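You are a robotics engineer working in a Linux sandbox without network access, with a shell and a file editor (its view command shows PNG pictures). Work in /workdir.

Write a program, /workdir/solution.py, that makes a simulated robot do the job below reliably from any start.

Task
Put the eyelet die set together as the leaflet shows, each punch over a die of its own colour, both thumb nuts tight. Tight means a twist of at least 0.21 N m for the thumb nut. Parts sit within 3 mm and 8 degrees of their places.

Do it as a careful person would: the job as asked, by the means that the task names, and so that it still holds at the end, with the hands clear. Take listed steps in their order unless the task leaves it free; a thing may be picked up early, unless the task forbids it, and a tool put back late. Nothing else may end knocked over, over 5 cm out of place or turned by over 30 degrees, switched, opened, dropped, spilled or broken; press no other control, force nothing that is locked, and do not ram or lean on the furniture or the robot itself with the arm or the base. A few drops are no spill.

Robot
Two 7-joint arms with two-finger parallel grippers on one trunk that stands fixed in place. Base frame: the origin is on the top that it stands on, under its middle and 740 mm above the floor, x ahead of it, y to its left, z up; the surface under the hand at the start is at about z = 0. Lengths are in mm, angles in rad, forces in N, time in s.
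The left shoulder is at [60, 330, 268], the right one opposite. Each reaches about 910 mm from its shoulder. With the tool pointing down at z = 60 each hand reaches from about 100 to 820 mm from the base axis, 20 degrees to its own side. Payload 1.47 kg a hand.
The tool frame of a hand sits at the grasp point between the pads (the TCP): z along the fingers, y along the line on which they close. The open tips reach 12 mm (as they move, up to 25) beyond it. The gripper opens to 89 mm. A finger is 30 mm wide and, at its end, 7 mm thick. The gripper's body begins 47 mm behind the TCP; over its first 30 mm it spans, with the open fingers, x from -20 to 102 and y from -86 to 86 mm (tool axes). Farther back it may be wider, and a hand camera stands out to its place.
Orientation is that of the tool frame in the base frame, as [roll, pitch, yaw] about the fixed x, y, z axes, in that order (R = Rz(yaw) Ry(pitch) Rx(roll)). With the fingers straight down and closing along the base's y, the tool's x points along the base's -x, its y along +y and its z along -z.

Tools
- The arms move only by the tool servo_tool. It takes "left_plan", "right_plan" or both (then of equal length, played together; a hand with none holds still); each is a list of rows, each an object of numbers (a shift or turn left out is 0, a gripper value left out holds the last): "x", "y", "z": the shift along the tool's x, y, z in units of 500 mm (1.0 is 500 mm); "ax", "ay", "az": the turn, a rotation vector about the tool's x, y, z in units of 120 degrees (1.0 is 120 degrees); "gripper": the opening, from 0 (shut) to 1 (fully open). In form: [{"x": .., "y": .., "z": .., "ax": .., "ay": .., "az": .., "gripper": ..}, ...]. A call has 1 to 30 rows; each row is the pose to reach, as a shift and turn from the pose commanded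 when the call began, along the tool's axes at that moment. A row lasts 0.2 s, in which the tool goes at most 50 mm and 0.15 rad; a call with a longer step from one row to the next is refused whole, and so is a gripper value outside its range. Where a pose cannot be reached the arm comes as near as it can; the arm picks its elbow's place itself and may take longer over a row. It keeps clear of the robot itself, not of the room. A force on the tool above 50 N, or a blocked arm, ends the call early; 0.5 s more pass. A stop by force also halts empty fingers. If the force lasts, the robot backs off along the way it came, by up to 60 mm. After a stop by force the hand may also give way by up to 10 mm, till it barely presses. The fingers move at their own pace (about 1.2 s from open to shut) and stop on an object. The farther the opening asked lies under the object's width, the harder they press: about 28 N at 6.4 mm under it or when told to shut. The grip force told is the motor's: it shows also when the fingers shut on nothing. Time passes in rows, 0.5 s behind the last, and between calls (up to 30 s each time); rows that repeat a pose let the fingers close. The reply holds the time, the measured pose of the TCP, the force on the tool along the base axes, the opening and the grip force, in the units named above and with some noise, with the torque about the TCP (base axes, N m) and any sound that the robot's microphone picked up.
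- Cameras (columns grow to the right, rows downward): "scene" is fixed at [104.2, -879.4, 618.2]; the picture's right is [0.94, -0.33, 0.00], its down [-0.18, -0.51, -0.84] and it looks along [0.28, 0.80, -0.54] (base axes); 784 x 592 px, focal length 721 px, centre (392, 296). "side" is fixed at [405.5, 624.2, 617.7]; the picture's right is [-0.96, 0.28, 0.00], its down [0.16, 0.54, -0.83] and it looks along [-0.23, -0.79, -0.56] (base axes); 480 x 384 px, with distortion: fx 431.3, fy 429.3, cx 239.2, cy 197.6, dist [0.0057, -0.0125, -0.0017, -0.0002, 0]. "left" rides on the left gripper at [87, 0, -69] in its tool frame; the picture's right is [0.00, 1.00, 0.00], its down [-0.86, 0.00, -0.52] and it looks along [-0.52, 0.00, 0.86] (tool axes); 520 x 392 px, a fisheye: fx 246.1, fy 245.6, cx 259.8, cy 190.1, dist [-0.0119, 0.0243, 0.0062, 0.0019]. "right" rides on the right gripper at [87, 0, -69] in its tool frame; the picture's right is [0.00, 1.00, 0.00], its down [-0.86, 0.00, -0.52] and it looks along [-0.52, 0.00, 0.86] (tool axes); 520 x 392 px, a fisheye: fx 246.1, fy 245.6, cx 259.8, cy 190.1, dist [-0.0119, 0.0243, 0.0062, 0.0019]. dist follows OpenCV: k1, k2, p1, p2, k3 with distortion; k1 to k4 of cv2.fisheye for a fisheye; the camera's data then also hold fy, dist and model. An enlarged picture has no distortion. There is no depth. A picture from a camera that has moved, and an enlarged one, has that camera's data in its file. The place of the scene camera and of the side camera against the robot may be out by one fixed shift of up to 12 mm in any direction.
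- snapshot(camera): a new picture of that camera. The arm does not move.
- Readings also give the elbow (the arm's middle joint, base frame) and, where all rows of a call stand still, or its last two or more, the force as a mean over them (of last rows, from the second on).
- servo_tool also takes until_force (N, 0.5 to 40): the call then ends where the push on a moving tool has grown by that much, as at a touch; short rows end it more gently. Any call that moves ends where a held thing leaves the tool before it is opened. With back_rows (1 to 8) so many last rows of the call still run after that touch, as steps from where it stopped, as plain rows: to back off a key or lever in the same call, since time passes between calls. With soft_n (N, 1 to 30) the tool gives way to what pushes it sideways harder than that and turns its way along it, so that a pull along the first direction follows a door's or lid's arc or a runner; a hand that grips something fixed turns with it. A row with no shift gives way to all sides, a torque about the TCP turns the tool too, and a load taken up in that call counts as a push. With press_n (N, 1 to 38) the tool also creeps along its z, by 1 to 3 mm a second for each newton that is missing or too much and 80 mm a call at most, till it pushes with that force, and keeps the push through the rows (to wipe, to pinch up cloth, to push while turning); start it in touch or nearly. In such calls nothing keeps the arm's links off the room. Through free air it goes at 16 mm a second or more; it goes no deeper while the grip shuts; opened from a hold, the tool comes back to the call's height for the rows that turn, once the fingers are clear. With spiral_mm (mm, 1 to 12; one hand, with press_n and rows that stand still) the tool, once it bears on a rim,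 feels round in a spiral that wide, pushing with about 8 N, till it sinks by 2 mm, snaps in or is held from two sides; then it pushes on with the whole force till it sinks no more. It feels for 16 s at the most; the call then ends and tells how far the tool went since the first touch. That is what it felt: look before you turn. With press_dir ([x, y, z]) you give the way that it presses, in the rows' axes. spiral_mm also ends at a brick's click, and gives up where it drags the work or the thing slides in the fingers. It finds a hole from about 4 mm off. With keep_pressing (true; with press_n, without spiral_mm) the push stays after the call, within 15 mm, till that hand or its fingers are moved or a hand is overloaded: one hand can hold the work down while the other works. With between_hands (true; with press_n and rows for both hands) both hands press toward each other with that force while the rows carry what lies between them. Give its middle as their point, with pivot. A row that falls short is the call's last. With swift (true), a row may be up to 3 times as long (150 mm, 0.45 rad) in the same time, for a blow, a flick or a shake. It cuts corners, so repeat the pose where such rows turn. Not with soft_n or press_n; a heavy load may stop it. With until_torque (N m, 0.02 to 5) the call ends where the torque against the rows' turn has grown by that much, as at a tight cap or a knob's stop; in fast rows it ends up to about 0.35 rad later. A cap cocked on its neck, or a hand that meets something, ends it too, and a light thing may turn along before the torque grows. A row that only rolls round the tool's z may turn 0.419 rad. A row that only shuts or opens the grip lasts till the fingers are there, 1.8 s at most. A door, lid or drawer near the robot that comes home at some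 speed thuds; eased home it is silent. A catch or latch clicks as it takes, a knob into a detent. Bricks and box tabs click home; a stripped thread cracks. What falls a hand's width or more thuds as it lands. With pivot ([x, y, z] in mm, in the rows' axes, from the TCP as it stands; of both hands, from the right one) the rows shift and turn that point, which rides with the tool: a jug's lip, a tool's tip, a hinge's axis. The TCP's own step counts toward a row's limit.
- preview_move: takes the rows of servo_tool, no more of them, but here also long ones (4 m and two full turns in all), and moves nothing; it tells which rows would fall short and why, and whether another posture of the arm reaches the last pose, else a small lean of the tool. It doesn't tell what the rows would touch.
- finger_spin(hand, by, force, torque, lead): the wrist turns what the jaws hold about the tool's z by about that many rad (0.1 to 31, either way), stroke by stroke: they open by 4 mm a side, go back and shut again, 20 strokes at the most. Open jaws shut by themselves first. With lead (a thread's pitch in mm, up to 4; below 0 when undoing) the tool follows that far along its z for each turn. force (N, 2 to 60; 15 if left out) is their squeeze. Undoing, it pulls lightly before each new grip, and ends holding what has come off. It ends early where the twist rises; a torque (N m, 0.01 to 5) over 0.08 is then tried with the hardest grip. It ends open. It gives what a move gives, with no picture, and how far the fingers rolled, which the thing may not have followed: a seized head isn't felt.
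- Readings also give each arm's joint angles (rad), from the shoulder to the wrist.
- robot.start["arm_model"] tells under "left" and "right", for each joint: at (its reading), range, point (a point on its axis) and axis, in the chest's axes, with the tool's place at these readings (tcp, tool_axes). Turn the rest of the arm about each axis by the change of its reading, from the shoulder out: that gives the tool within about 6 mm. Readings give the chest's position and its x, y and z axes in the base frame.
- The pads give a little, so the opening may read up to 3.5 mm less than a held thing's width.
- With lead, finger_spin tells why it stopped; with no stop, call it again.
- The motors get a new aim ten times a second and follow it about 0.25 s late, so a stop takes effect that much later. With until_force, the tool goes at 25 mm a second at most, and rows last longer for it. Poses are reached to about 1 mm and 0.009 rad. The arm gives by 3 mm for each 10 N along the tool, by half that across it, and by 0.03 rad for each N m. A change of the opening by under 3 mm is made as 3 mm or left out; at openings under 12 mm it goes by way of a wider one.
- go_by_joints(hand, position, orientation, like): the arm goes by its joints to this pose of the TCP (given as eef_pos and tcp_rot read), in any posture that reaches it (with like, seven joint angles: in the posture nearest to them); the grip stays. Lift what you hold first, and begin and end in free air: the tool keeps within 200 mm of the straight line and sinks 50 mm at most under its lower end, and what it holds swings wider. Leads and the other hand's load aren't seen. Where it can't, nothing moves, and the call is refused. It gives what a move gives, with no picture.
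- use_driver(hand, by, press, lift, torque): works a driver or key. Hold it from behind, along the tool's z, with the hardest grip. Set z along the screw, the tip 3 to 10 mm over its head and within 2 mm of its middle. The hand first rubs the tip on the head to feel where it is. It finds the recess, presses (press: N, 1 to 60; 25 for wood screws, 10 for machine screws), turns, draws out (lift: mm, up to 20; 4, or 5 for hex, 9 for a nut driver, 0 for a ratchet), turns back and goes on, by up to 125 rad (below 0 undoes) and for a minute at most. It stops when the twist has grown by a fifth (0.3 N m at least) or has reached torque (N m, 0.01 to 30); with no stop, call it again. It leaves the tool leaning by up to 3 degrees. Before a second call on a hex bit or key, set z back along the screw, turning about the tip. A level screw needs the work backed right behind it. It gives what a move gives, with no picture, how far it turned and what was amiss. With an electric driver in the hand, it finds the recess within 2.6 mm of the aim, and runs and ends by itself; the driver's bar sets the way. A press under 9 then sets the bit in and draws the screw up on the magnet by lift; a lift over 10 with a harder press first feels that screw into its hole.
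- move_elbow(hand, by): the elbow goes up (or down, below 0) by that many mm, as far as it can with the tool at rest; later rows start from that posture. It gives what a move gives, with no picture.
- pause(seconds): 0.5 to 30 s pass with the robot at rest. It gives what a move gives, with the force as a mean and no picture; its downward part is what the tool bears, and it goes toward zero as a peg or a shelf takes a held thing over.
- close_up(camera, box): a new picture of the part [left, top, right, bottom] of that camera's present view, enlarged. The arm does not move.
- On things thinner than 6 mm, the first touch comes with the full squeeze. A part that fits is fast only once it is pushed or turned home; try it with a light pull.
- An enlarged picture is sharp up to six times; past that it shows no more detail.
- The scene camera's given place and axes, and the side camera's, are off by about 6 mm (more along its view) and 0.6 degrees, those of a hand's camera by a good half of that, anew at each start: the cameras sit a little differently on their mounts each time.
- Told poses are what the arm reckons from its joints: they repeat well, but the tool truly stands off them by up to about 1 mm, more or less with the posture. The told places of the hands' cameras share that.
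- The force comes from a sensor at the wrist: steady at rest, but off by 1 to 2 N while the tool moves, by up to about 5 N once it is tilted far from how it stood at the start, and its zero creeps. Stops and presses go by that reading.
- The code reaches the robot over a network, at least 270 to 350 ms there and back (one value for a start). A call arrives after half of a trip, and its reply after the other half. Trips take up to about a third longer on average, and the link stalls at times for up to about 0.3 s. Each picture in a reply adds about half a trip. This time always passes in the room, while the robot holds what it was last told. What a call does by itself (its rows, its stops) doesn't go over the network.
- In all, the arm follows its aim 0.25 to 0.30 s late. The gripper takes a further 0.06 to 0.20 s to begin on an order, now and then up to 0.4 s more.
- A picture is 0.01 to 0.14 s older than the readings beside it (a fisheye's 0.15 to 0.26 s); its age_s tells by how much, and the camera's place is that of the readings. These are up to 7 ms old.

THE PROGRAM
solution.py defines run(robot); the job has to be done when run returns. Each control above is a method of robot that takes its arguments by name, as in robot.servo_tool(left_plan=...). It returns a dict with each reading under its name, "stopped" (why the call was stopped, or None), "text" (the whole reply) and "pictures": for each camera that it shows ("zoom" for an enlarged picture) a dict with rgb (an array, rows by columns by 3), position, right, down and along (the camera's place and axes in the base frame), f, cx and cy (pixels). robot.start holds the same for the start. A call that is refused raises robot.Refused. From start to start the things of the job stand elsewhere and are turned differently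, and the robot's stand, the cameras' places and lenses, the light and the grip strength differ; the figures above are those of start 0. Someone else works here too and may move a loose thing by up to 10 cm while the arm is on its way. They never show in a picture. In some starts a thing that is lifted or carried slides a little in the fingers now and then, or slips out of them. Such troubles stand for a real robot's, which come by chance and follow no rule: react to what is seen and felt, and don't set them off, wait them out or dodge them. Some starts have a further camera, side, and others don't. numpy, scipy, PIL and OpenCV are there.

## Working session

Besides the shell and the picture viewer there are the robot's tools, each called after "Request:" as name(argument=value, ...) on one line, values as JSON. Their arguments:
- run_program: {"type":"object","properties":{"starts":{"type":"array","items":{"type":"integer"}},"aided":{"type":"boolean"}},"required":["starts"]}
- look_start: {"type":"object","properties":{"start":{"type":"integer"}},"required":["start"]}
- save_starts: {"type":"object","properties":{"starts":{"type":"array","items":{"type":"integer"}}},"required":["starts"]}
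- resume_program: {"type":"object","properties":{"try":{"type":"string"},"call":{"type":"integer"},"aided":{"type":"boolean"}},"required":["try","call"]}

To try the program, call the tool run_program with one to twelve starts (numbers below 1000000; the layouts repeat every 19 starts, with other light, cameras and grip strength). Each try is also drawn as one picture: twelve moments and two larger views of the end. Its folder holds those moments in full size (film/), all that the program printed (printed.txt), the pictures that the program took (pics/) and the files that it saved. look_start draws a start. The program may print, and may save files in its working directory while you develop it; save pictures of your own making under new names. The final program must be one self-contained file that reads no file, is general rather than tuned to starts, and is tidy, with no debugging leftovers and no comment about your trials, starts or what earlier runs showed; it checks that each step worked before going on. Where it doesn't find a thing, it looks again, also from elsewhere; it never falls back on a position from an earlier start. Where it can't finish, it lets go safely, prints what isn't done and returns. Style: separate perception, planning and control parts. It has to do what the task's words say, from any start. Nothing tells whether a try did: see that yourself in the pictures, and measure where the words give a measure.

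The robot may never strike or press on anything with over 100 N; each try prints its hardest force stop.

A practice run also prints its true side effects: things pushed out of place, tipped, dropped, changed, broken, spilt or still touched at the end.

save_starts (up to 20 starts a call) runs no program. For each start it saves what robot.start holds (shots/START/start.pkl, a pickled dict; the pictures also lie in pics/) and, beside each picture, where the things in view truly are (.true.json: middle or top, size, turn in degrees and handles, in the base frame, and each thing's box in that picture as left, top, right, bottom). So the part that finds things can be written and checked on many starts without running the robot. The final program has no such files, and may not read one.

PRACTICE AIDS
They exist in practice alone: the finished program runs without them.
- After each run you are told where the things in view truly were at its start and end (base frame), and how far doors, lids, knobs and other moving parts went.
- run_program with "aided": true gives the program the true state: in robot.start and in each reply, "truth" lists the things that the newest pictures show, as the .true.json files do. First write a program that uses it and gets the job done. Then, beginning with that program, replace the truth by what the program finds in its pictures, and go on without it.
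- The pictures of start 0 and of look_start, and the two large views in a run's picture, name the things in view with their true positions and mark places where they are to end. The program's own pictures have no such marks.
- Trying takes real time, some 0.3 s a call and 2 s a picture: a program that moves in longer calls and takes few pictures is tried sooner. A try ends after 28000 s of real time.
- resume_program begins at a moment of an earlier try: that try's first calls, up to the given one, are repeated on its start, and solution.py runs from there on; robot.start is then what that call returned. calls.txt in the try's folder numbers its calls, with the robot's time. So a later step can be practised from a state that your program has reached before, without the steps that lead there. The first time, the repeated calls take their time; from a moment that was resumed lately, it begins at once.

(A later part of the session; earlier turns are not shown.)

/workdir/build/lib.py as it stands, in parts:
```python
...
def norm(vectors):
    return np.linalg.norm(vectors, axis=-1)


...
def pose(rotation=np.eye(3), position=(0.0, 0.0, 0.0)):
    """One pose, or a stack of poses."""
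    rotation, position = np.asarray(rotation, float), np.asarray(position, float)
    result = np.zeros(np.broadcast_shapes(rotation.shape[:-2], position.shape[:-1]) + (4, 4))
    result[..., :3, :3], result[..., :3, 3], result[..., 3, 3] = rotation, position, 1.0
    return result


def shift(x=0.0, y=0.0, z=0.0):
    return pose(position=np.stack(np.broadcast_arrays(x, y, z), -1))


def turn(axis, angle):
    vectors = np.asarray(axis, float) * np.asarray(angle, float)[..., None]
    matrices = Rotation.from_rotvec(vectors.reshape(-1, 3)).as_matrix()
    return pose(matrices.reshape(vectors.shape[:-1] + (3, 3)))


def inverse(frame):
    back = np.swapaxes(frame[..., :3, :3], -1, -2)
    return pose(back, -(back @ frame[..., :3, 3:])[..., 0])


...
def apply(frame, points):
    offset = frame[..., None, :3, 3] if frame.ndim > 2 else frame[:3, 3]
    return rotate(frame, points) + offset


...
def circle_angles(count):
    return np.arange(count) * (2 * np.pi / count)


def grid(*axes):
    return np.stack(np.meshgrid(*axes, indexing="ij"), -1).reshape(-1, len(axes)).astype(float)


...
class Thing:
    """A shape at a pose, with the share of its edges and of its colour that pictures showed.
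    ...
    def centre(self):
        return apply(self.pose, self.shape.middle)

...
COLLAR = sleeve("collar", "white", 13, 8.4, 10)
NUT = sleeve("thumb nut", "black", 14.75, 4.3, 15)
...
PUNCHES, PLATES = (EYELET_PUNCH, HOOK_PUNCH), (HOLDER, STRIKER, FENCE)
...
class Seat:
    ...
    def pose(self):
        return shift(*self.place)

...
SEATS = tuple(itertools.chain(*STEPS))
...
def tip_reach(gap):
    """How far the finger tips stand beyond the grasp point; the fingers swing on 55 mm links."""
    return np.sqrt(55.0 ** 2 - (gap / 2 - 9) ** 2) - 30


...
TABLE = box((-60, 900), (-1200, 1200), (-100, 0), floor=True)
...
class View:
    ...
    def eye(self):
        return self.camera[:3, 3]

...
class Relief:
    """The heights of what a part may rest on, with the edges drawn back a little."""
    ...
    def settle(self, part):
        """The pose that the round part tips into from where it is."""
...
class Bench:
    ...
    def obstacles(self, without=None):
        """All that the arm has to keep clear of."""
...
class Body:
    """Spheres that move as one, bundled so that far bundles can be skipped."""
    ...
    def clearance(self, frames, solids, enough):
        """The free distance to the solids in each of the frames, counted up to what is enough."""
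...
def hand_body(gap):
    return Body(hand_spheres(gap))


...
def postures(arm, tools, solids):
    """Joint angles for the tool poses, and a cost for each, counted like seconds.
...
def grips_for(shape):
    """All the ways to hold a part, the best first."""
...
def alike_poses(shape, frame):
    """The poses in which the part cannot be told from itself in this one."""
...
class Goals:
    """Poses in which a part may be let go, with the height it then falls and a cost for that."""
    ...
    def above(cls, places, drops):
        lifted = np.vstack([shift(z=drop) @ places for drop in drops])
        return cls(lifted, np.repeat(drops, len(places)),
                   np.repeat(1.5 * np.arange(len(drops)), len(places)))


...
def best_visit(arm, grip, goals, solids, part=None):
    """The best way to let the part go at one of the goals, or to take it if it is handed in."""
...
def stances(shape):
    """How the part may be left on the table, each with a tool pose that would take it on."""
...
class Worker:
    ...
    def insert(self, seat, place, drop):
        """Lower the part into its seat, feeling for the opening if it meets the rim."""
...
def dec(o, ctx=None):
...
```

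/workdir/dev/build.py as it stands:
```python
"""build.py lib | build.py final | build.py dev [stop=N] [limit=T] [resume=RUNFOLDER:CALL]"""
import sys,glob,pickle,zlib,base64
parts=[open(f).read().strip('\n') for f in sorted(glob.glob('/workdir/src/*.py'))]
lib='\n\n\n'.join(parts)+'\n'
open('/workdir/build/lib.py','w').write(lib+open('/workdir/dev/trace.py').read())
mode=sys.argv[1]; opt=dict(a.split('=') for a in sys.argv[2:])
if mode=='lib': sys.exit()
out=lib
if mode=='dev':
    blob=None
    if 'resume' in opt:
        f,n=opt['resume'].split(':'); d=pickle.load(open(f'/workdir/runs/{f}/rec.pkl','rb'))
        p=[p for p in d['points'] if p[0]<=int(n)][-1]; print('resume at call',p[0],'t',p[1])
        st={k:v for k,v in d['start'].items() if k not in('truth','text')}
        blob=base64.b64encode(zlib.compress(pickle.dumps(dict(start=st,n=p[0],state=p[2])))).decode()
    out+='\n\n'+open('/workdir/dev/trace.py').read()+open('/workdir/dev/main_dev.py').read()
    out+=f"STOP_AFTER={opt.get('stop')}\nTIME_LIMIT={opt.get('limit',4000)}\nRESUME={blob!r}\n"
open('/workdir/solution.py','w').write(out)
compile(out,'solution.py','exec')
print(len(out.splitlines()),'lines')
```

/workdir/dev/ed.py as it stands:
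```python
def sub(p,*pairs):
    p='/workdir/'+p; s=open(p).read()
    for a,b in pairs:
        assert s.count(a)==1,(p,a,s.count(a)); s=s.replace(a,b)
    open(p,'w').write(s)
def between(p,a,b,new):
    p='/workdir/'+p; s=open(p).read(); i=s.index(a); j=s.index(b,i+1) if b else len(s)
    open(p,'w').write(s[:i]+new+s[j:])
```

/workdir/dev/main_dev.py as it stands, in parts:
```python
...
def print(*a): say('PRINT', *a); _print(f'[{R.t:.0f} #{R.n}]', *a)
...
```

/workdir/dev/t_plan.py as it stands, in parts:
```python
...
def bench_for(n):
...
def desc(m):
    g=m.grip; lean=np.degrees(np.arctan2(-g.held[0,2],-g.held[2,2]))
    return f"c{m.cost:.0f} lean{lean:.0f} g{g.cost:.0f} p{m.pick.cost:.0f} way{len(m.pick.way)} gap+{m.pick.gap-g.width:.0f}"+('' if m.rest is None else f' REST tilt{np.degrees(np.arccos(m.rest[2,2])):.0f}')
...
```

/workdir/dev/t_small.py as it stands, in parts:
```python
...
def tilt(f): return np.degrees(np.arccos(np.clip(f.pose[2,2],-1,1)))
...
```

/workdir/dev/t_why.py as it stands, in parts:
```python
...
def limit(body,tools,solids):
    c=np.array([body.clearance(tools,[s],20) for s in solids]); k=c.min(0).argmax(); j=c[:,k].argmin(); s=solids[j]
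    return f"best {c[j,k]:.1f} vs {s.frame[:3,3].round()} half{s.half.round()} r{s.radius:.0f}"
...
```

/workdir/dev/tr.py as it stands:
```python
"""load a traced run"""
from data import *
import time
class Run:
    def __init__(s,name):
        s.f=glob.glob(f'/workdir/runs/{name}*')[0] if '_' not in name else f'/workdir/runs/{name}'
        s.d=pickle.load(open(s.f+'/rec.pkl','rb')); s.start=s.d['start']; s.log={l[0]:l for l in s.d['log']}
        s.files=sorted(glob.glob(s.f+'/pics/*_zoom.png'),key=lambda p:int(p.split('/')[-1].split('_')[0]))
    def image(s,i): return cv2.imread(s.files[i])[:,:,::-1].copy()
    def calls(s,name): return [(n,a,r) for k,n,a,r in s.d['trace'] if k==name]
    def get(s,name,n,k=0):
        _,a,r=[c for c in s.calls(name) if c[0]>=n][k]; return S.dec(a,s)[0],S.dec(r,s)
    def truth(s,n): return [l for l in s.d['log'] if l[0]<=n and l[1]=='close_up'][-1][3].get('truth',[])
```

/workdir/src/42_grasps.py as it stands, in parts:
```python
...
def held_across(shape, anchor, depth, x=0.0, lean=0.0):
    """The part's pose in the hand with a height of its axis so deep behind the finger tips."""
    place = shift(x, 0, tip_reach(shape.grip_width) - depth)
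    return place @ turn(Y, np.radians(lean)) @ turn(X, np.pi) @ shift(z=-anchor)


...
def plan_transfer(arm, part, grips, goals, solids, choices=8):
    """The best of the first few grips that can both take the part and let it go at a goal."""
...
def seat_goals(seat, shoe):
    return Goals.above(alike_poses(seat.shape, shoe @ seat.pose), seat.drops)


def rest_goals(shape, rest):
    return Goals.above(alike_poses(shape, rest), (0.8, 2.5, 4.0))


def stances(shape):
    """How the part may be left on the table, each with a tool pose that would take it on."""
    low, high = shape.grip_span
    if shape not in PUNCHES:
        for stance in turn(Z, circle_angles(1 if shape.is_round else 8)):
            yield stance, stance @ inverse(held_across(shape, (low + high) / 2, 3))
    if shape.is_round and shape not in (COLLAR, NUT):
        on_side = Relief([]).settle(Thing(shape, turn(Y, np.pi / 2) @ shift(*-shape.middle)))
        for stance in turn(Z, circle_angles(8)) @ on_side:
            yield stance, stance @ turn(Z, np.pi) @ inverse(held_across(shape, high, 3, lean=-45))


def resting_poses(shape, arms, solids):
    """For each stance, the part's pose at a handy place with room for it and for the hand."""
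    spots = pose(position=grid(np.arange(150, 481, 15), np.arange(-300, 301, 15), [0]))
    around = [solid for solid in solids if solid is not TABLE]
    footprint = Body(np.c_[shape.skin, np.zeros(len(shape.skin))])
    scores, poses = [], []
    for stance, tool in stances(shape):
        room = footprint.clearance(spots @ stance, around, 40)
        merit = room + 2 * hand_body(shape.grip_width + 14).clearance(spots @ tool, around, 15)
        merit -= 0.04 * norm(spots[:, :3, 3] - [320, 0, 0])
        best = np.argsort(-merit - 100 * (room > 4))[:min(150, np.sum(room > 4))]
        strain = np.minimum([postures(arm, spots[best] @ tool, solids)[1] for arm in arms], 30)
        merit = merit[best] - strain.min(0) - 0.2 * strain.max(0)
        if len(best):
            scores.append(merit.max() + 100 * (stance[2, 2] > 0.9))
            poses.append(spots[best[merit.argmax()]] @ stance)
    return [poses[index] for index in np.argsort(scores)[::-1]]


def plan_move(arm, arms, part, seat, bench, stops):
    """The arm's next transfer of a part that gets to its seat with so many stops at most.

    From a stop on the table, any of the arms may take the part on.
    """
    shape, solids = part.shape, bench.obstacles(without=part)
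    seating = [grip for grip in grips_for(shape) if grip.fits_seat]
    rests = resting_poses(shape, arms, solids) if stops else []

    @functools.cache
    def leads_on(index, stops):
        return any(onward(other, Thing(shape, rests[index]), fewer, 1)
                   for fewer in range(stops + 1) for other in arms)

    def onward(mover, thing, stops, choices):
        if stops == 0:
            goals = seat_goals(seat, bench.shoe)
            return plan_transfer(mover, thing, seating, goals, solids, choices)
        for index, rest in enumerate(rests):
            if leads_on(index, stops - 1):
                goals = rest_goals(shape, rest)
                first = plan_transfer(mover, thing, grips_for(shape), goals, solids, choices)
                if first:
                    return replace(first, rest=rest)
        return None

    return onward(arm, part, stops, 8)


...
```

```bash
cd /workdir/dev; cat > /tmp/a.py <<'EOF'
import sys; sys.path.insert(0,'/workdir/dev')
from t_plan import *
for sh in (S.EYELET_DIE,S.HOOK_DIE):
  st=list(S.stances(sh)); P=S.alike_poses(sh,st[1][0]); print(sh.name)
  for g in S.grips_for(sh):
    tp=P@S.inverse(g.held); ok=tp[:,2,2]<-.3
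    if not ok.any() or not g.fits_seat: continue
    c=np.minimum(S.hand_body(g.width).clearance(tp[ok],[S.TABLE],9),S.hand_body(g.width+8).clearance(tp[ok],[S.TABLE],9)).max()
    tu=S.inverse(g.held)[None]
    if tu[0,2,2]>-.3: continue
    u=S.hand_body(g.width).clearance(S.shift(z=20)@tu,[S.TABLE],39)[0]-20
    lean=np.degrees(np.arctan2(-g.held[0,2],-g.held[2,2])); a=S.apply(g.held,[0,0,16])
    if c>1.0 and u>-4: print(f' lean{lean:.0f} x{a[0]:.1f} d{S.tip_reach(20)-a[2]:.1f} cost{g.cost:.1f} lying {c:.1f} upright {u:.1f}')
EOF
python3 /tmp/a.py
```

```text
eyelet die
 lean30 x-10.5 d5.0 cost6.5 lying 2.7 upright -1.6
 lean-50 x7.0 d3.3 cost6.7 lying 1.7 upright -3.7
 lean30 x-7.0 d2.0 cost7.2 lying 1.2 upright 2.8
 lean40 x-7.0 d2.0 cost7.9 lying 1.8 upright -0.3
 lean30 x-10.5 d3.3 cost8.4 lying 3.6 upright -0.1
 lean-50 x7.0 d2.0 cost8.7 lying 2.7 upright -2.9
 lean-60 x3.5 d2.0 cost9.0 lying 2.0 upright -1.9
hook die
 lean30 x-10.5 d5.0 cost6.5 lying 2.7 upright -1.6
 lean-50 x7.0 d3.3 cost6.7 lying 1.7 upright -3.7
 lean30 x-7.0 d2.0 cost7.2 lying 1.2 upright 2.8
 lean40 x-7.0 d2.0 cost7.9 lying 1.8 upright -0.3
 lean30 x-10.5 d3.3 cost8.4 lying 3.6 upright -0.1
 lean-50 x7.0 d2.0 cost8.7 lying 2.7 upright -2.9
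 lean-60 x3.5 d2.0 cost9.0 lying 2.0 upright -1.9
```

```bash
cd /workdir; python3 - <<'EOF'
import sys; sys.path.insert(0,'dev')
from ed import *
between('src/42_grasps.py','def stances(','def plan_move(','''def stances(shape):
    """How the part may be left on the table, each with tool poses that it may need there."""
    if not shape.is_round:
        tool = inverse(grips_for(shape)[0].held)
        return [(stance, [stance @ tool]) for stance in turn(Z, circle_angles(8))]
    anchor = np.mean(shape.grip_span)
    leaning = inverse(np.stack([held_across(shape, anchor, 3, -7, 33),
                                held_across(shape, anchor, 3, 5, -55)]))
    upright = [(np.eye(4), np.vstack([way @ leaning for way in turn(Z, circle_angles(8))]))]
    if shape in (COLLAR, NUT):
        return upright
    on_side = Relief([]).settle(Thing(shape, turn(Y, np.pi / 2) @ shift(*-shape.middle)))
    lying = [(stance, stance @ turn(Z, [0, np.pi]) @ leaning)
             for stance in turn(Z, circle_angles(8)) @ on_side]
    return lying if shape in PUNCHES else upright + lying


def resting_poses(shape, arms, solids):
    """For each stance, the part's pose at a handy place with room for it and for the hand."""
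    spots = pose(position=grid(np.arange(150, 501, 16), np.arange(-320, 321, 16), [0]))
    around = [solid for solid in solids if solid is not TABLE]
    footprint = Body(np.c_[shape.skin, np.zeros(len(shape.skin))])
    scores, poses = [], []
    for stance, tools in stances(shape):
        room = footprint.clearance(spots @ stance, around, 40)
        index = np.repeat(np.flatnonzero(room > 6), len(tools))
        if not len(index):
            continue
        tools = spots[index] @ np.resize(tools, (len(index), 4, 4))
        merit = room[index] + 4 * hand_body(shape.grip_width + 14).clearance(tools, around, 12)
        merit -= 0.04 * norm(spots[index, :3, 3] - [320, 0, 0])
        best = np.argsort(-merit)[:200]
        strain = np.minimum([postures(arm, tools[best], solids)[1] for arm in arms], 50)
        merit = merit[best] - strain.min(0) - 0.1 * strain.max(0)
        scores.append(merit.max() + 100 * (stance[2, 2] > 0.9))
        poses.append(spots[index[best[merit.argmax()]]] @ stance)
    return [poses[index] for index in np.argsort(scores)[::-1]]


''')
EOF
python3 dev/build.py lib; cd dev; cat > /tmp/a.py <<'EOF'
import sys; sys.path.insert(0,'/workdir/dev')
from t_plan import *
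for sh in (S.EYELET_DIE,):
    st,tool=list(S.stances(sh))[1]; print(st[:3,2],tool[:,:3,2],tool[:,:3,0],tool[:,:3,3])
B,arms=bench_for(18); p=[p for p in B.parts if tilt(p)>150][0]; sol=B.obstacles(p)
t0=time.time(); rests=S.resting_poses(p.shape,arms,sol); G=S.grips_for(p.shape); print(time.time()-t0,len(G))
d=lambda m: desc(m)[:14] if m else '-'
for r in rests:
    t0=time.time();print(r[:3,3],r[:3,2],[d(S.plan_transfer(a,p,G,S.rest_goals(p.shape,r),sol,1)) for a in arms],[d(S.plan_transfer(a,S.Thing(p.shape,r),G,S.rest_goals(p.shape,rests[0]),sol,1)) for a in arms],[d(S.plan_transfer(a,S.Thing(p.shape,r),[g for g in G if g.fits_seat],S.seat_goals(S.SEATS[1],B.shoe),sol,1)) for a in arms],round(time.time()-t0))
EOF
python3 /tmp/a.py
```

```text
[1. 0. 0.] [[-0.84 -0.   -0.54]
 [-0.57 -0.   -0.82]] [[-0.54  0.    0.84]
 [ 0.82 -0.   -0.57]] [[17.63  0.   27.85]
 [11.52  0.   30.88]]
1.4421069622039795 681
[ 374. -160.    0.] [0. 0. 1.] ['-', '-'] ['c2 lean-0 g0 p', 'c2 lean-0 g0 p'] ['c5 lean-0 g0 p', 'c5 lean-0 g0 p'] 0
[ 374. -173.   10.] [0. 1. 0.] ['-', 'c26 lean105 g1'] ['c23 lean40 g8 ', '-'] ['-', '-'] 2
[ 175.19 -185.19   10.  ] [-0.71  0.71  0.  ] ['-', 'c21 lean105 g1'] ['-', '-'] ['-', '-'] 2
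[ 137. -192.   10.] [1. 0. 0.] ['-', '-'] ['-', '-'] ['-', '-'] 3
[166. -19.  10.] [-0. -1.  0.] ['-', '-'] ['-', '-'] ['-', '-'] 3
[175.19 -38.81  10.  ] [-0.71 -0.71  0.  ] ['-', 'c27 lean105 g1'] ['-', '-'] ['-', '-'] 2
[ 460.81 -310.81   10.  ] [ 0.71 -0.71  0.  ] ['-', 'c25 lean105 g1'] ['c18 lean30 g6 ', '-'] ['-', '-'] 2
[ 364.81 -169.19   10.  ] [0.71 0.71 0.  ] ['-', 'c21 lean105 g1'] ['-', 'c20 lean40 g8 '] ['-', '-'] 2
[451. 176.  10.] [-1.  0.  0.] ['-', '-'] ['c16 lean30 g6 ', '-'] ['-', '-'] 2
```

```bash
cd /workdir; python3 dev/build.py dev limit=2600
```

```text
2522 lines
```

Request:
run_program(starts=[0,2,18,9], aided=true)

```text
start 0: the program ran to its end; ended at 1280 s after 322 calls; force stops 0; side effects: none; picture: runs/026_start0/film.png
truly, at the start (base frame, mm): die shoe middle [450.0, -140.0, 60.0], turned 98.0 degrees; eyelet die middle [334.0, -169.0, 13.0], turned 76.0 degrees; eyelet punch middle [460.0, 109.0, 7.0], turned -173.0 degrees; eyelet die middle [267.0, -112.0, 13.0], turned -117.0 degrees; eyelet punch middle [218.0, 187.0, 7.0], turned 11.0 degrees; hook die middle [300.0, -52.0, 11.0], turned 175.0 degrees; hook punch middle [159.0, -117.0, 22.0], turned 124.0 degrees; hook die middle [295.0, -235.0, 11.0], turned -29.0 degrees; hook punch middle [290.0, -11.0, 31.0], turned -87.0 degrees; die spring middle [420.0, 157.0, 31.0], turned 75.0 degrees; nylon collar middle [507.0, 84.0, 5.0], turned 79.0 degrees; die spring middle [329.0, -106.0, 22.0], turned 6.0 degrees; nylon collar middle [166.0, 116.0, 5.0], turned -137.0 degrees; punch holder middle [351.0, -315.0, 28.0], turned -168.0 degrees; striker plate middle [366.0, -388.0, 25.0], turned -168.0 degrees; edge fence middle [378.0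, -449.0, 29.0], turned -168.0 degrees
truly, at the end (base frame, mm): die shoe middle [450.0, -140.0, 60.0], turned 98.0 degrees; eyelet die middle [455.0, -152.0, 23.0], turned 159.0 degrees; eyelet punch middle [460.0, 109.0, 7.0], turned -173.0 degrees; eyelet die middle [458.0, -178.0, 23.0], turned 70.0 degrees; eyelet punch middle [218.0, 187.0, 7.0], turned 11.0 degrees; hook die middle [300.0, -52.0, 11.0], turned 175.0 degrees; hook punch middle [159.0, -117.0, 22.0], turned 124.0 degrees; hook die middle [451.0, -128.0, 21.0], turned 19.0 degrees; hook punch middle [290.0, -11.0, 31.0], turned -87.0 degrees; die spring middle [420.0, 157.0, 31.0], turned 75.0 degrees; nylon collar middle [507.0, 84.0, 5.0], turned 79.0 degrees; die spring middle [329.0, -106.0, 22.0], turned 6.0 degrees; nylon collar middle [166.0, 116.0, 5.0], turned -137.0 degrees; punch holder middle [351.0, -315.0, 28.0], turned -168.0 degrees; striker plate middle [366.0, -388.0, 25.0], turned -168.0 degrees; edge fence middle [378.0, -449.0, 29.0], turned -168.0 degrees
[354 #158] Trying again: held like this, the hook die cannot go to its seat
[504 #205] Trying again: the hook die cannot be gripped where it lies
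[542 #211] Trying again: the hook die cannot be gripped where it lies
[581 #217] Trying again: the hook die cannot be gripped where it lies
[620 #223] Trying again: the hook die cannot be gripped where it lies
[658 #229] Trying again: the hook die cannot be gripped where it lies
[696 #235] Trying again: the hook die cannot be gripped where it lies
[735 #241] Trying again: the hook die cannot be gripped where it lies
[773 #247] Trying again: the hook die cannot be gripped where it lies
[812 #253] Trying again: the hook die cannot be gripped where it lies
[851 #259] Trying again: the hook die cannot be gripped where it lies
[889 #265] Trying again: the hook die cannot be gripped where it lies
[930 #272] Trying again: the hook die cannot be gripped where it lies
[969 #278] Trying again: the hook die cannot be gripped where it lies
[1008 #284] Trying again: the hook die cannot be gripped where it lies
[1047 #290] Trying again: the hook die cannot be gripped where it lies
[1085 #296] Trying again: the hook die cannot be gripped where it lies
[1124 #302] Trying again: the hook die cannot be gripped where it lies
[1164 #308] Trying again: the hook die cannot be gripped where it lies
[1202 #314] Trying again: the hook die cannot be gripped where it lies
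[1240 #320] Trying again: the hook die cannot be gripped where it lies
filled 3 tight 0 t 1280.2 calls 322

start 2: the program ran to its end; ended at 1420 s after 755 calls; force stops 0; side effects: die is still touched; picture: runs/026_start2/film.png
truly, at the start (base frame, mm): die shoe middle [138.0, -165.0, 60.0], turned -27.0 degrees; eyelet die middle [114.0, 164.0, 13.0], turned 136.0 degrees; eyelet punch middle [170.0, 199.0, 7.0], turned -78.0 degrees; eyelet die middle [474.0, 80.0, 13.0], turned -44.0 degrees; eyelet punch middle [160.0, -28.0, 7.0], turned 78.0 degrees; hook die middle [378.0, -261.0, 11.0], turned -56.0 degrees; hook punch middle [381.0, 53.0, 31.0], turned -61.0 degrees; hook die middle [315.0, 22.0, 20.0], turned -64.0 degrees; hook punch middle [116.0, 77.0, 22.0], turned 72.0 degrees; die spring middle [71.0, 53.0, 22.0], turned -178.0 degrees; nylon collar middle [396.0, 108.0, 14.0], turned 160.0 degrees; die spring middle [291.0, 216.0, 22.0], turned 179.0 degrees; nylon collar middle [446.0, 167.0, 5.0], turned -73.0 degrees; punch holder middle [309.0, -349.0, 28.0], turned -166.0 degrees; striker plate middle [328.0, -420.0, 25.0], turned -166.0 degrees; edge fence middle [343.0, -481.0, 29.0], turned -166.0 degrees
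truly, at the end (base frame, mm): die shoe middle [138.0, -165.0, 60.0], turned -27.0 degrees; eyelet die middle [114.0, 164.0, 13.0], turned 136.0 degrees; eyelet punch middle [170.0, 199.0, 7.0], turned -78.0 degrees; eyelet die middle [121.0, -144.0, 146.0], turned 177.0 degrees; eyelet punch middle [160.0, -28.0, 7.0], turned 78.0 degrees; hook die middle [378.0, -261.0, 11.0], turned -56.0 degrees; hook punch middle [381.0, 53.0, 31.0], turned -61.0 degrees; hook die middle [315.0, 22.0, 20.0], turned -64.0 degrees; hook punch middle [116.0, 77.0, 22.0], turned 72.0 degrees; die spring middle [71.0, 53.0, 22.0], turned -178.0 degrees; nylon collar middle [396.0, 108.0, 14.0], turned 160.0 degrees; die spring middle [291.0, 216.0, 22.0], turned 179.0 degrees; nylon collar middle [446.0, 167.0, 5.0], turned -73.0 degrees; punch holder middle [309.0, -349.0, 28.0], turned -166.0 degrees; striker plate middle [328.0, -420.0, 25.0], turned -166.0 degrees; edge fence middle [343.0, -481.0, 29.0], turned -166.0 degrees
 Trying again: the arm fell short
[1003 #437] Trying again: the arm fell short
[1010 #443] Trying again: the arm fell short
[1018 #449] Trying again: the arm fell short
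[1026 #455] Trying again: the arm fell short
[1033 #461] Trying again: the arm fell short
[1040 #467] Trying again: the arm fell short
[1048 #473] Trying again: the arm fell short
[1056 #479] Trying again: the arm fell short
[1064 #485] Trying again: the arm fell short
[1071 #491] Trying again: the arm fell short
[1079 #497] Trying again: the arm fell short
[1087 #503] Trying again: the arm fell short
[1095 #509] Trying again: the arm fell short
[1103 #515] Trying again: the arm fell short
[1110 #521] Trying again: the arm fell short
[1118 #527] Trying again: the arm fell short
[1126 #533] Trying again: the arm fell short
[1134 #539] Trying again: the arm fell short
[1142 #545] Trying again: the arm fell short
[1150 #551] Trying again: the arm fell short
[1158 #557] Trying again: the arm fell short
[1165 #563] Trying again: the arm fell short
[1173 #569] Trying again: the arm fell short
[1181 #575] Trying again: the arm fell short
[1189 #581] Trying again: the arm fell short
[1197 #587] Trying again: the arm fell short
[1205 #593] Trying again: the arm fell short
[1213 #599] Trying again: the arm fell short
[1221 #605] Trying again: the arm fell short
[1229 #611] Trying again: the arm fell short
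[1237 #617] Trying again: the arm fell short
[1244 #623] Trying again: the arm fell short
[1252 #629] Trying again: the arm fell short
[1260 #635] Trying again: the arm fell short
[1268 #641] Trying again: the arm fell short
[1276 #647] Trying again: the arm fell short
[1284 #653] Trying again: the arm fell short
[1291 #659] Trying again: the arm fell short
[1299 #665] Trying again: the arm fell short
[1307 #671] Trying again: the arm fell short
[1316 #677] Trying again: the arm fell short
[1324 #683] Trying again: the arm fell short
[1331 #689] Trying again: the arm fell short
[1340 #695] Trying again: the arm fell short
[1348 #701] Trying again: the arm fell short
[1356 #707] Trying again: the arm fell short
[1364 #713] Trying again: the arm fell short
[1372 #719] Trying again: the arm fell short
[1380 #725] Trying again: the arm fell short
[1388 #731] Trying again: the arm fell short
[1396 #737] Trying again: the arm fell short
[1404 #743] Trying again: the arm fell short
[1412 #749] Trying again: the arm fell short
[1420 #755] Trying again: the arm fell short
filled 0 tight 0 t 1420.0 calls 755

start 18: the program ran to its end; ended at 1976 s after 807 calls; force stops 0; side effects: none; picture: runs/026_start18/film.png
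truly, at the start (base frame, mm): die shoe middle [272.0, -57.0, 60.0], turned -90.0 degrees; eyelet die middle [489.0, 207.0, 13.0], turned 76.0 degrees; eyelet punch middle [413.0, -63.0, 7.0], turned 160.0 degrees; eyelet die middle [347.0, 306.0, 13.0], turned -33.0 degrees; eyelet punch middle [121.0, 38.0, 7.0], turned -132.0 degrees; hook die middle [357.0, 117.0, 20.0], turned -34.0 degrees; hook punch middle [159.0, 270.0, 22.0], turned -142.0 degrees; hook die middle [462.0, 319.0, 11.0], turned 136.0 degrees; hook punch middle [427.0, -29.0, 22.0], turned 67.0 degrees; die spring middle [446.0, 41.0, 22.0], turned -75.0 degrees; nylon collar middle [171.0, 195.0, 10.0], turned 135.0 degrees; die spring middle [365.0, -81.0, 22.0], turned -79.0 degrees; nylon collar middle [145.0, -109.0, 5.0], turned 126.0 degrees; punch holder middle [305.0, -242.0, 28.0], turned -175.0 degrees; striker plate middle [311.0, -316.0, 25.0], turned -175.0 degrees; edge fence middle [316.0, -378.0, 29.0], turned -175.0 degrees
truly, at the end (base frame, mm): die shoe middle [272.0, -57.0, 60.0], turned -90.0 degrees; eyelet die middle [270.0, -18.0, 23.0], turned -59.0 degrees; eyelet punch middle [413.0, -63.0, 7.0], turned 160.0 degrees; eyelet die middle [270.0, -44.0, 23.0], turned 72.0 degrees; eyelet punch middle [117.0, 33.0, 7.0], turned -135.0 degrees; hook die middle [269.0, -69.0, 21.0], turned -156.0 degrees; hook punch middle [159.0, 270.0, 22.0], turned -142.0 degrees; hook die middle [270.0, -96.0, 21.0], turned 3.0 degrees; hook punch middle [427.0, -29.0, 22.0], turned 67.0 degrees; die spring middle [270.0, -132.0, 42.0], turned -80.0 degrees; nylon collar middle [171.0, 195.0, 10.0], turned 135.0 degrees; die spring middle [270.0, 18.0, 42.0], turned -74.0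 degrees; nylon collar middle [145.0, -109.0, 5.0], turned 126.0 degrees; punch holder middle [335.0, -48.0, 18.0], turned -90.0 degrees; striker plate middle [311.0, -316.0, 25.0], turned -175.0 degrees; edge fence middle [305.0, -57.0, 28.0], turned -90.0 degrees
[801 #355] Trying again: the die set is not where it was
[906 #415] Trying again: the punch holder does not go in
[1013 #476] Trying again: the punch holder does not go in
[1078 #504] Trying again: the die set is not where it was
[1106 #519] Trying again: there is no punch holder where one was expected
[1219 #580] Trying again: the punch holder does not go in
[1287 #611] Trying again: the die set is not where it was
[1352 #639] Trying again: the die set is not where it was
[1462 #700] Trying again: the punch holder does not go in
[1542 #736] Trying again: the punch holder is not down in its seat
[1593 #750] Trying again: the punch holder cannot be gripped where it lies
[1631 #756] Trying again: the punch holder cannot be gripped where it lies
[1669 #762] Trying again: the punch holder cannot be gripped where it lies
[1708 #768] Trying again: the punch holder cannot be gripped where it lies
[1746 #774] Trying again: the punch holder cannot be gripped where it lies
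[1785 #780] Trying again: the punch holder cannot be gripped where it lies
[1826 #787] Trying again: the punch holder cannot be gripped where it lies
[1864 #793] Trying again: the punch holder cannot be gripped where it lies
[1904 #799] Trying again: the punch holder cannot be gripped where it lies
[1943 #805] Trying again: the punch holder cannot be gripped where it lies
filled 7 tight 0 t 1976.0 calls 807

start 9: the program ran to its end; ended at 1532 s after 411 calls; force stops 0; side effects: none; picture: runs/026_start9/film.png
truly, at the start (base frame, mm): die shoe middle [280.0, -172.0, 60.0], turned 180.0 degrees; eyelet die middle [449.0, -106.0, 13.0], turned -120.0 degrees; eyelet punch middle [203.0, 179.0, 7.0], turned 84.0 degrees; eyelet die middle [557.0, 165.0, 13.0], turned -111.0 degrees; eyelet punch middle [473.0, 40.0, 7.0], turned -9.0 degrees; hook die middle [459.0, -20.0, 11.0], turned 76.0 degrees; hook punch middle [162.0, 246.0, 22.0], turned -135.0 degrees; hook die middle [201.0, 84.0, 11.0], turned 146.0 degrees; hook punch middle [433.0, -186.0, 22.0], turned -2.0 degrees; die spring middle [273.0, -31.0, 22.0], turned -73.0 degrees; nylon collar middle [491.0, 186.0, 5.0], turned -10.0 degrees; die spring middle [378.0, 183.0, 31.0], turned 73.0 degrees; nylon collar middle [337.0, -15.0, 5.0], turned 135.0 degrees; punch holder middle [347.0, -290.0, 28.0], turned 166.0 degrees; striker plate middle [330.0, -362.0, 25.0], turned 166.0 degrees; edge fence middle [315.0, -422.0, 29.0], turned 166.0 degrees
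truly, at the end (base frame, mm): die shoe middle [280.0, -172.0, 60.0], turned 180.0 degrees; eyelet die middle [319.0, -169.0, 23.0], turned -21.0 degrees; eyelet punch middle [203.0, 179.0, 7.0], turned 84.0 degrees; eyelet die middle [294.0, -170.0, 23.0], turned -169.0 degrees; eyelet punch middle [473.0, 40.0, 7.0], turned -9.0 degrees; hook die middle [267.0, -169.0, 21.0], turned -107.0 degrees; hook punch middle [162.0, 246.0, 22.0], turned -135.0 degrees; hook die middle [305.0, -103.0, 11.0], turned 173.0 degrees; hook punch middle [433.0, -186.0, 22.0], turned -2.0 degrees; die spring middle [273.0, -31.0, 22.0], turned -73.0 degrees; nylon collar middle [491.0, 186.0, 5.0], turned -10.0 degrees; die spring middle [378.0, 183.0, 31.0], turned 73.0 degrees; nylon collar middle [337.0, -15.0, 5.0], turned 135.0 degrees; punch holder middle [347.0, -290.0, 28.0], turned 166.0 degrees; striker plate middle [330.0, -362.0, 25.0], turned 166.0 degrees; edge fence middle [315.0, -422.0, 29.0], turned 166.0 degrees
[278 #126] Trying again: the fingers did not close on the eyelet die
[335 #149] Trying again: stopped in row 24 (left hand): the held thing left the tool; the commanded pose is now the measured one
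[543 #224] Trying again: held like this, the hook die cannot go to its seat
[613 #245] Trying again: stopped in row 5 (left hand): the held thing left the tool; the commanded pose is now the measured one
[749 #293] Trying again: the hook die cannot be gripped where it lies
[788 #299] Trying again: the hook die cannot be gripped where it lies
[827 #305] Trying again: the hook die cannot be gripped where it lies
[866 #311] Trying again: the hook die cannot be gripped where it lies
[904 #317] Trying again: the hook die cannot be gripped where it lies
[944 #323] Trying again: the hook die cannot be gripped where it lies
[984 #329] Trying again: the hook die cannot be gripped where it lies
[1022 #335] Trying again: the hook die cannot be gripped where it lies
[1061 #341] Trying again: the hook die cannot be gripped where it lies
[1102 #347] Trying again: the hook die cannot be gripped where it lies
[1140 #353] Trying again: the hook die cannot be gripped where it lies
[1181 #359] Trying again: the hook die cannot be gripped where it lies
[1220 #365] Trying again: the hook die cannot be gripped where it lies
[1258 #371] Trying again: the hook die cannot be gripped where it lies
[1297 #377] Trying again: the hook die cannot be gripped where it lies
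[1338 #383] Trying again: the hook die cannot be gripped where it lies
[1376 #389] Trying again: the hook die cannot be gripped where it lies
[1416 #395] Trying again: the hook die cannot be gripped where it lies
[1456 #401] Trying again: the hook die cannot be gripped where it lies
[1494 #407] Trying again: the hook die cannot be gripped where it lies
filled 3 tight 0 t 1532.3 calls 411
```

```bash
cd /workdir; f(){ grep -v "swing\|plan_move" runs/$1/log.txt | awk -F'[# ]' -v a=$2 -v b=$3 '$3>=a && $3<=b' | cut -c1-230; }; echo S0; f 026_start0 140 206; echo S2; f 026_start2 90 135 | head -20
```

```text
S0
[304 #144 p56]   fit_die_set die shoe[ 448.4 -139.9   60.3] tilt0.2 m0.74 t0.92 e838 | d[-1.6   0.09  0.29] tilt0 dyaw0.81 moved[-1.25  0.71  0.04] 
[304 #144 p56]   fit_at_seat eyelet die[ 453.  -152.1   22.1] tilt1.3 m0.85 t0.60 e116 | d[-1.96 -0.11 -0.92] tilt0 error 1.3 
[304 #144 p56] FILL hook die 13
[332 #150 p59]   inspect hook die[ 293.8 -233.    12. ] tilt0.0 m0.70 t1.00 e240 | d[-1.18  2.05  1.  ] tilt0 
[350 #157 p61]   fit_in_hand hook die[ 293.2 -232.    12. ] tilt0.8 m0.74 t1.00 e82 | d[-1.79  2.02  1.02] tilt1 moved[-2.38 -0.11  0.06] rot0.4 
[354 #158 p61] PRINT Trying again: held like this, the hook die cannot go to its seat
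[355 #160 p62]   fit_in_hand hook die[ 293.4 -232.1  144. ] tilt1.0 m0.76 t1.00 e89 | d[-1.64  0.9   0.96] tilt1 moved[ 0.05  0.02 -0.04] rot0.2 
[371 #165 p62] FILL hook die 13
[401 #172 p65]   inspect hook die[248.9 -80.5  12. ] tilt0.0 m0.66 t1.00 e230 | d[0.9  1.52 1.  ] tilt0 (2s)
[420 #178 p67]   fit_in_hand hook die[248.4 -79.7  12.2] tilt0.9 m0.76 t1.00 e90 | d[-0.64  2.34  1.16] tilt0 moved[ 0.98 -0.03 -0.16] rot0.9 
[426 #181 p68]   fit_in_hand hook die[ 449.3 -125.8  143.1] tilt0.6 m0.75 t0.99 e88 | d[-0.69  2.2   1.1 ] tilt1 moved[ 0.1  -0.07 -0.15] rot0.3 
[426 #182 p69]   fit_die_set die shoe[ 449.7 -138.5   61.4] tilt0.1 m0.75 t0.83 e538 | d[-0.3   1.51  1.36] tilt0 dyaw0.83 moved[1.58 1.39 1.11] 
[434 #185 p70]   fit_in_hand hook die[ 451.1 -125.3   41. ] tilt0.1 m0.76 t0.99 e89 | d[-0.87  2.66  1.04] tilt1 moved[ 0.06  0.02 -0.13] rot0.1 
[434 #186 p71]   fit_die_set die shoe[ 449.2 -138.6   61. ] tilt0.1 m0.74 t0.76 e408 | d[-0.81  1.37  1.04] tilt0 dyaw0.68 moved[-0.62 -0.05  0.79] 
[439 #188 p71]    stop: stopped in row 5 (left hand): the force on the tool changed by as much as was asked; the c [ 440.1 -119.3   54. ] F [-0.6, -0.1, -0.4] M [0.02, -0.03, 0.01] gap 19.7 []
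[439 #188 p71]   insert drop 4.0 at[-0.36  0.33  7.49] F[-0.6 -0.1 -0.4] 
[450 #194 p73]   fit_die_set die shoe[ 448.8 -138.6   61.7] tilt0.1 m0.73 t0.88 e838 | d[-1.15  1.39  1.66] tilt0 dyaw0.67 moved[-0.35  0.08  1.41] 
[450 #194 p73]   fit_at_seat hook die[ 449.8 -125.7   24.3] tilt0.5 m0.65 t1.00 e147 | d[-1.19  2.34  3.26] tilt0 error 1.1 
[450 #194 p73] FILL hook die 39
[504 #205 p76]   inspect hook die[300.2 -50.7  12. ] tilt0.0 m0.73 t1.00 e261 | d[0.19 1.33 1.  ] tilt0 (3s)
[504 #205 p76] PRINT Trying again: the hook die cannot be gripped where it lies
[504 #205 p76] FILL hook die 39
S2
[193 #90 p36]   inspect eyelet die[474.6  79.5  13. ] tilt0.0 m0.78 t0.60 e165 | d[ 0.58 -0.5   0.  ] tilt0 (2s)
[213 #96 p38]   fit_in_hand eyelet die[475.   79.3  12.6] tilt3.1 m0.76 t0.60 e55 | d[ 0.99  0.31 -0.43] tilt0 moved[ 0.5  -0.07  0.39] rot3.1 
[225 #101 p38] PRINT Trying again: the arm fell short
[226 #103 p39]   fit_in_hand eyelet die[ 133.3 -146.6  144. ] tilt1.1 m0.84 t0.60 e64 | d[ 0.28  0.38 -1.02] tilt4 moved[-0.4  -0.07  0.49] rot0.1 
[242 #108 p39] FILL eyelet die -39
[271 #114 p42]   inspect eyelet die[262.3 -63.8  13. ] tilt0.0 m0.75 t0.60 e162 | d[ 0.28 -0.77  0.  ] tilt0 (2s)
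[290 #120 p44]   fit_in_hand eyelet die[262.1 -63.4  12.2] tilt2.7 m0.84 t0.60 e64 | d[ 0.09 -0.38 -0.79] tilt0 moved[-0.45 -0.13  0.13] rot3.0 
[294 #121 p44] PRINT Trying again: held like this, the eyelet die cannot go to its seat
[295 #123 p45]   fit_in_hand eyelet die[264.  -63.2 143.1] tilt3.5 m0.88 t0.60 e65 | d[ 0.96  0.81 -2.9 ] tilt0 moved[-1.26 -0.04  1.75] rot0.7 
[310 #128 p45] FILL eyelet die -39
[338 #134 p48]   inspect eyelet die[261.7 -64.   13. ] tilt0.0 m0.76 t0.60 e156 | d[-0.34  0.03  0.  ] tilt0 (2s)
```

```bash
cd /workdir/dev; cat > /tmp/a.py <<'EOF'
import sys; sys.path.insert(0,'/workdir/dev')
from tr import *
from t_why import limit,desc
for name,n in (('026_start0',205),('026_start9',293)):
    R=Run(name); (arm,_,p,seat,B,stops),r=R.get('plan_move',n); sol=B.obstacles(p)
    p=[q for q in B.parts if S.norm(q.centre-p.centre)<1][0]; sol=B.obstacles(p)
    print(name,arm.side,p.centre,len(arm.troubles))
    picks=S.Goals.above(S.alike_poses(p.shape,p.pose),[0.]); goals=S.seat_goals(seat,B.shoe)
    A=[S.dec(a,R) for a in R.d['points'][-1][2]['arms']]
    for a in A:
        t0=time.time(); G=[g for g in S.grips_for(p.shape) if g.fits_seat]
        ok=[g for g in G if S.best_visit(a,g,goals,sol)]; ok2=[g for g in G if S.best_visit(a,g,picks,sol,p)]
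        f=lambda ok:[(round(np.degrees(np.arctan2(-g.held[0,2],-g.held[2,2]))),round(S.apply(g.held,[0,0,16])[0],1),round(S.tip_reach(20)-S.apply(g.held,[0,0,16])[2],1)) for g in ok[:10]]
        print(a.side,len(ok),np.array(f(ok)).tolist(),len(ok2),round(time.time()-t0))
    for g in G[:40:5]:
        tg=goals.places@S.inverse(g.held); print(np.array(f([g])).tolist(),limit(S.hand_body(g.width+7),tg,sol))
EOF
python3 /tmp/a.py
```

```text
026_start0 right [300.19 -50.67  12.  ] 0
right 0 [] 185 11
left 0 [] 193 11
[[0.0, 0.0, 8.0]] best -2.4 vs [ 472. -109.   33.] half[0. 0. 5.] r13
[[0.0, 3.5, 12.0]] best -3.3 vs [440. -64. 112.] half[0. 0. 9.] r4
[[0.0, 7.0, 8.0]] best -5.1 vs [440. -64. 112.] half[0. 0. 9.] r4
[[-15.0, -3.5, 8.0]] best -2.0 vs [ 472. -109.   33.] half[0. 0. 5.] r13
[[0.0, 3.5, 5.0]] best -2.1 vs [ 472. -109.   33.] half[0. 0. 5.] r13
[[15.0, -3.5, 12.0]] best -5.3 vs [ 449. -125.   26.] half[0. 0. 6.] r10
[[0.0, 10.5, 12.0]] best -4.8 vs [ 472. -109.   33.] half[0. 0. 5.] r13
[[15.0, -7.0, 8.0]] best -4.3 vs [440. -64.  62.] half[ 0.  0. 42.] r8
026_start9 right [ 304.98 -102.91   12.  ] 0
right 53 [[0.0, -3.5, 8.0], [0.0, 3.5, 8.0], [0.0, 0.0, 5.0], [0.0, -3.5, 5.0], [0.0, 3.5, 5.0], [-15.0, 0.0, 5.0], [-15.0, -7.0, 8.0], [15.0, 7.0, 8.0], [-15.0, -3.5, 5.0], [-15.0, 3.5, 5.0]] 0 4
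left 53 [[0.0, -3.5, 8.0], [0.0, 3.5, 8.0], [0.0, 0.0, 5.0], [0.0, -3.5, 5.0], [0.0, 3.5, 5.0], [-15.0, 0.0, 5.0], [-15.0, -7.0, 8.0], [15.0, 7.0, 8.0], [-15.0, -3.5, 5.0], [-15.0, 3.5, 5.0]] 0 4
[[0.0, 0.0, 8.0]] best 1.2 vs [ 205. -169.  112.] half[0. 0. 9.] r4
[[0.0, 3.5, 12.0]] best -0.3 vs [ 280. -172.   10.] half[100.  48.  10.] r0
[[0.0, 7.0, 8.0]] best 3.7 vs [ 280. -172.   10.] half[100.  48.  10.] r0
[[-15.0, -3.5, 8.0]] best 0.7 vs [ 280. -172.   10.] half[100.  48.  10.] r0
[[0.0, 3.5, 5.0]] best 3.7 vs [ 205. -169.  112.] half[0. 0. 9.] r4
[[15.0, -3.5, 12.0]] best -5.0 vs [ 280. -172.   10.] half[100.  48.  10.] r0
[[0.0, 10.5, 12.0]] best -0.3 vs [ 280. -172.   10.] half[100.  48.  10.] r0
[[15.0, -7.0, 8.0]] best -2.0 vs [ 280. -172.   10.] half[100.  48.  10.] r0
```

```bash
cd /workdir/dev; cat > /tmp/a.py <<'EOF'
import sys; sys.path.insert(0,'/workdir/dev')
from tr import *
from t_why import limit,desc
for name,n in (('026_start0',205),('026_start9',293),('026_start18',400),('026_start2',130)):
    R=Run(name); (arm,_,p,seat,B,stops),r=R.get('plan_move',n); T=R.truth(n)+R.start['truth']
    print(name)
    for q in sorted(B.parts,key=lambda q:-q.evidence):
        if q.shape.is_round:
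            e=min(S.norm(q.centre-t['centre']) for t in T)
            print(f" {q.shape.name[:3]+q.shape.name[-3:]}:{q.evidence:.0f}/{q.match:.2f}"+(f"!{q.centre.round().astype(int).tolist()}" if e>6 else ''),end='')
    print()
    if name=='026_start9':
        p=[q for q in B.parts if S.norm(q.centre-p.centre)<1][0]; sol=B.obstacles(p); picks=S.Goals.above(S.alike_poses(p.shape,p.pose),[0.])
        for g in S.grips_for(p.shape)[:20:5]: print(limit(S.hand_body(g.width+8),picks.places@S.inverse(g.held),sol))
EOF
python3 /tmp/a.py
```

```text
026_start0
 spring:701/0.90 spring:598/0.80 thunut:553/0.85![203, -184, 7] collar:464/0.81 collar:458/0.81 hoonch:276/0.77 hoodie:261/0.73 eyench:254/0.63 thunut:244/0.69![574, 87, 7] eyench:199/0.61 hoonch:162/0.72 thunut:104/0.45![68, 10, 15] thunut:56/0.28![280, -399, 42] collar:50/0.31![472, -109, 33] collar:44/0.36![526, -234, 13] collar:41/0.26![455, 2, 13] collar:36/0.24![494, -40, 13] eyench:34/0.57![528, -247, 277] collar:33/0.25![457, 77, 13] collar:33/0.33![479, -157, 33] thunut:16/0.19![331, -407, 43]
026_start9
 spring:497/0.87 collar:432/0.87 collar:391/0.84 thunut:374/0.77![484, 91, 7] hoonch:252/0.73 spring:251/0.86 hoodie:243/0.81 thunut:185/0.77![414, 42, 16] hoonch:171/0.72 eyench:145/0.51 thunut:54/0.31![305, -155, 32] thunut:47/0.36![300, -130, 35] thunut:41/0.36![256, -325, 43] thunut:34/0.29![208, -153, 110] eyench:34/0.54 thunut:29/0.30![251, -134, 35] thunut:28/0.24![283, -333, 45] thunut:26/0.26![198, -131, 34] thunut:23/0.23![200, -114, 16] collar:18/0.45![529, 413, 280]
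best -58.4 vs [420.   0. -50.] half[ 480. 1200.   50.] r0
best -55.9 vs [420.   0. -50.] half[ 480. 1200.   50.] r0
best -58.4 vs [420.   0. -50.] half[ 480. 1200.   50.] r0
best -58.8 vs [420.   0. -50.] half[ 480. 1200.   50.] r0
026_start18
 thunut:443/0.66![370, 18, 7] thunut:426/0.77![435, 240, 7] collar:397/0.78 collar:372/0.76 hoonch:240/0.72 hoonch:213/0.74 eyench:181/0.63 eyench:170/0.72 thunut:50/0.57![529, -652, 15] thunut:49/0.40![433, -641, 17] thunut:40/0.59![510, -637, 17] hoonch:29/0.37![409, -656, 22] thunut:29/0.30![313, -94, 35] hoonch:28/0.39![462, -652, 24] thunut:27/0.23![372, -301, 44] eyench:18/0.51![492, 147, 290] eyench:15/0.43![272, 18, 112]
026_start2
 thunut:555/0.80![335, -43, 7] collar:537/0.85 thunut:515/0.81![352, -150, 7] collar:501/0.85 hoodie:438/0.70 spring:366/0.86 hoodie:324/0.69 hoonch:306/0.74 eyedie:275/0.80 eyench:201/0.61 spring:186/0.54![293, 213, 41] eyench:185/0.58 eyedie:156/0.76 hoonch:118/0.72 collar:108/0.43![495, 333, 13] collar:38/0.35![109, -181, 33] collar:28/0.21![405, 0, 13] thunut:26/0.25![129, -203, 35] collar:25/0.33![150, -201, 33] thunut:21/0.25![220, -209, 35]
```

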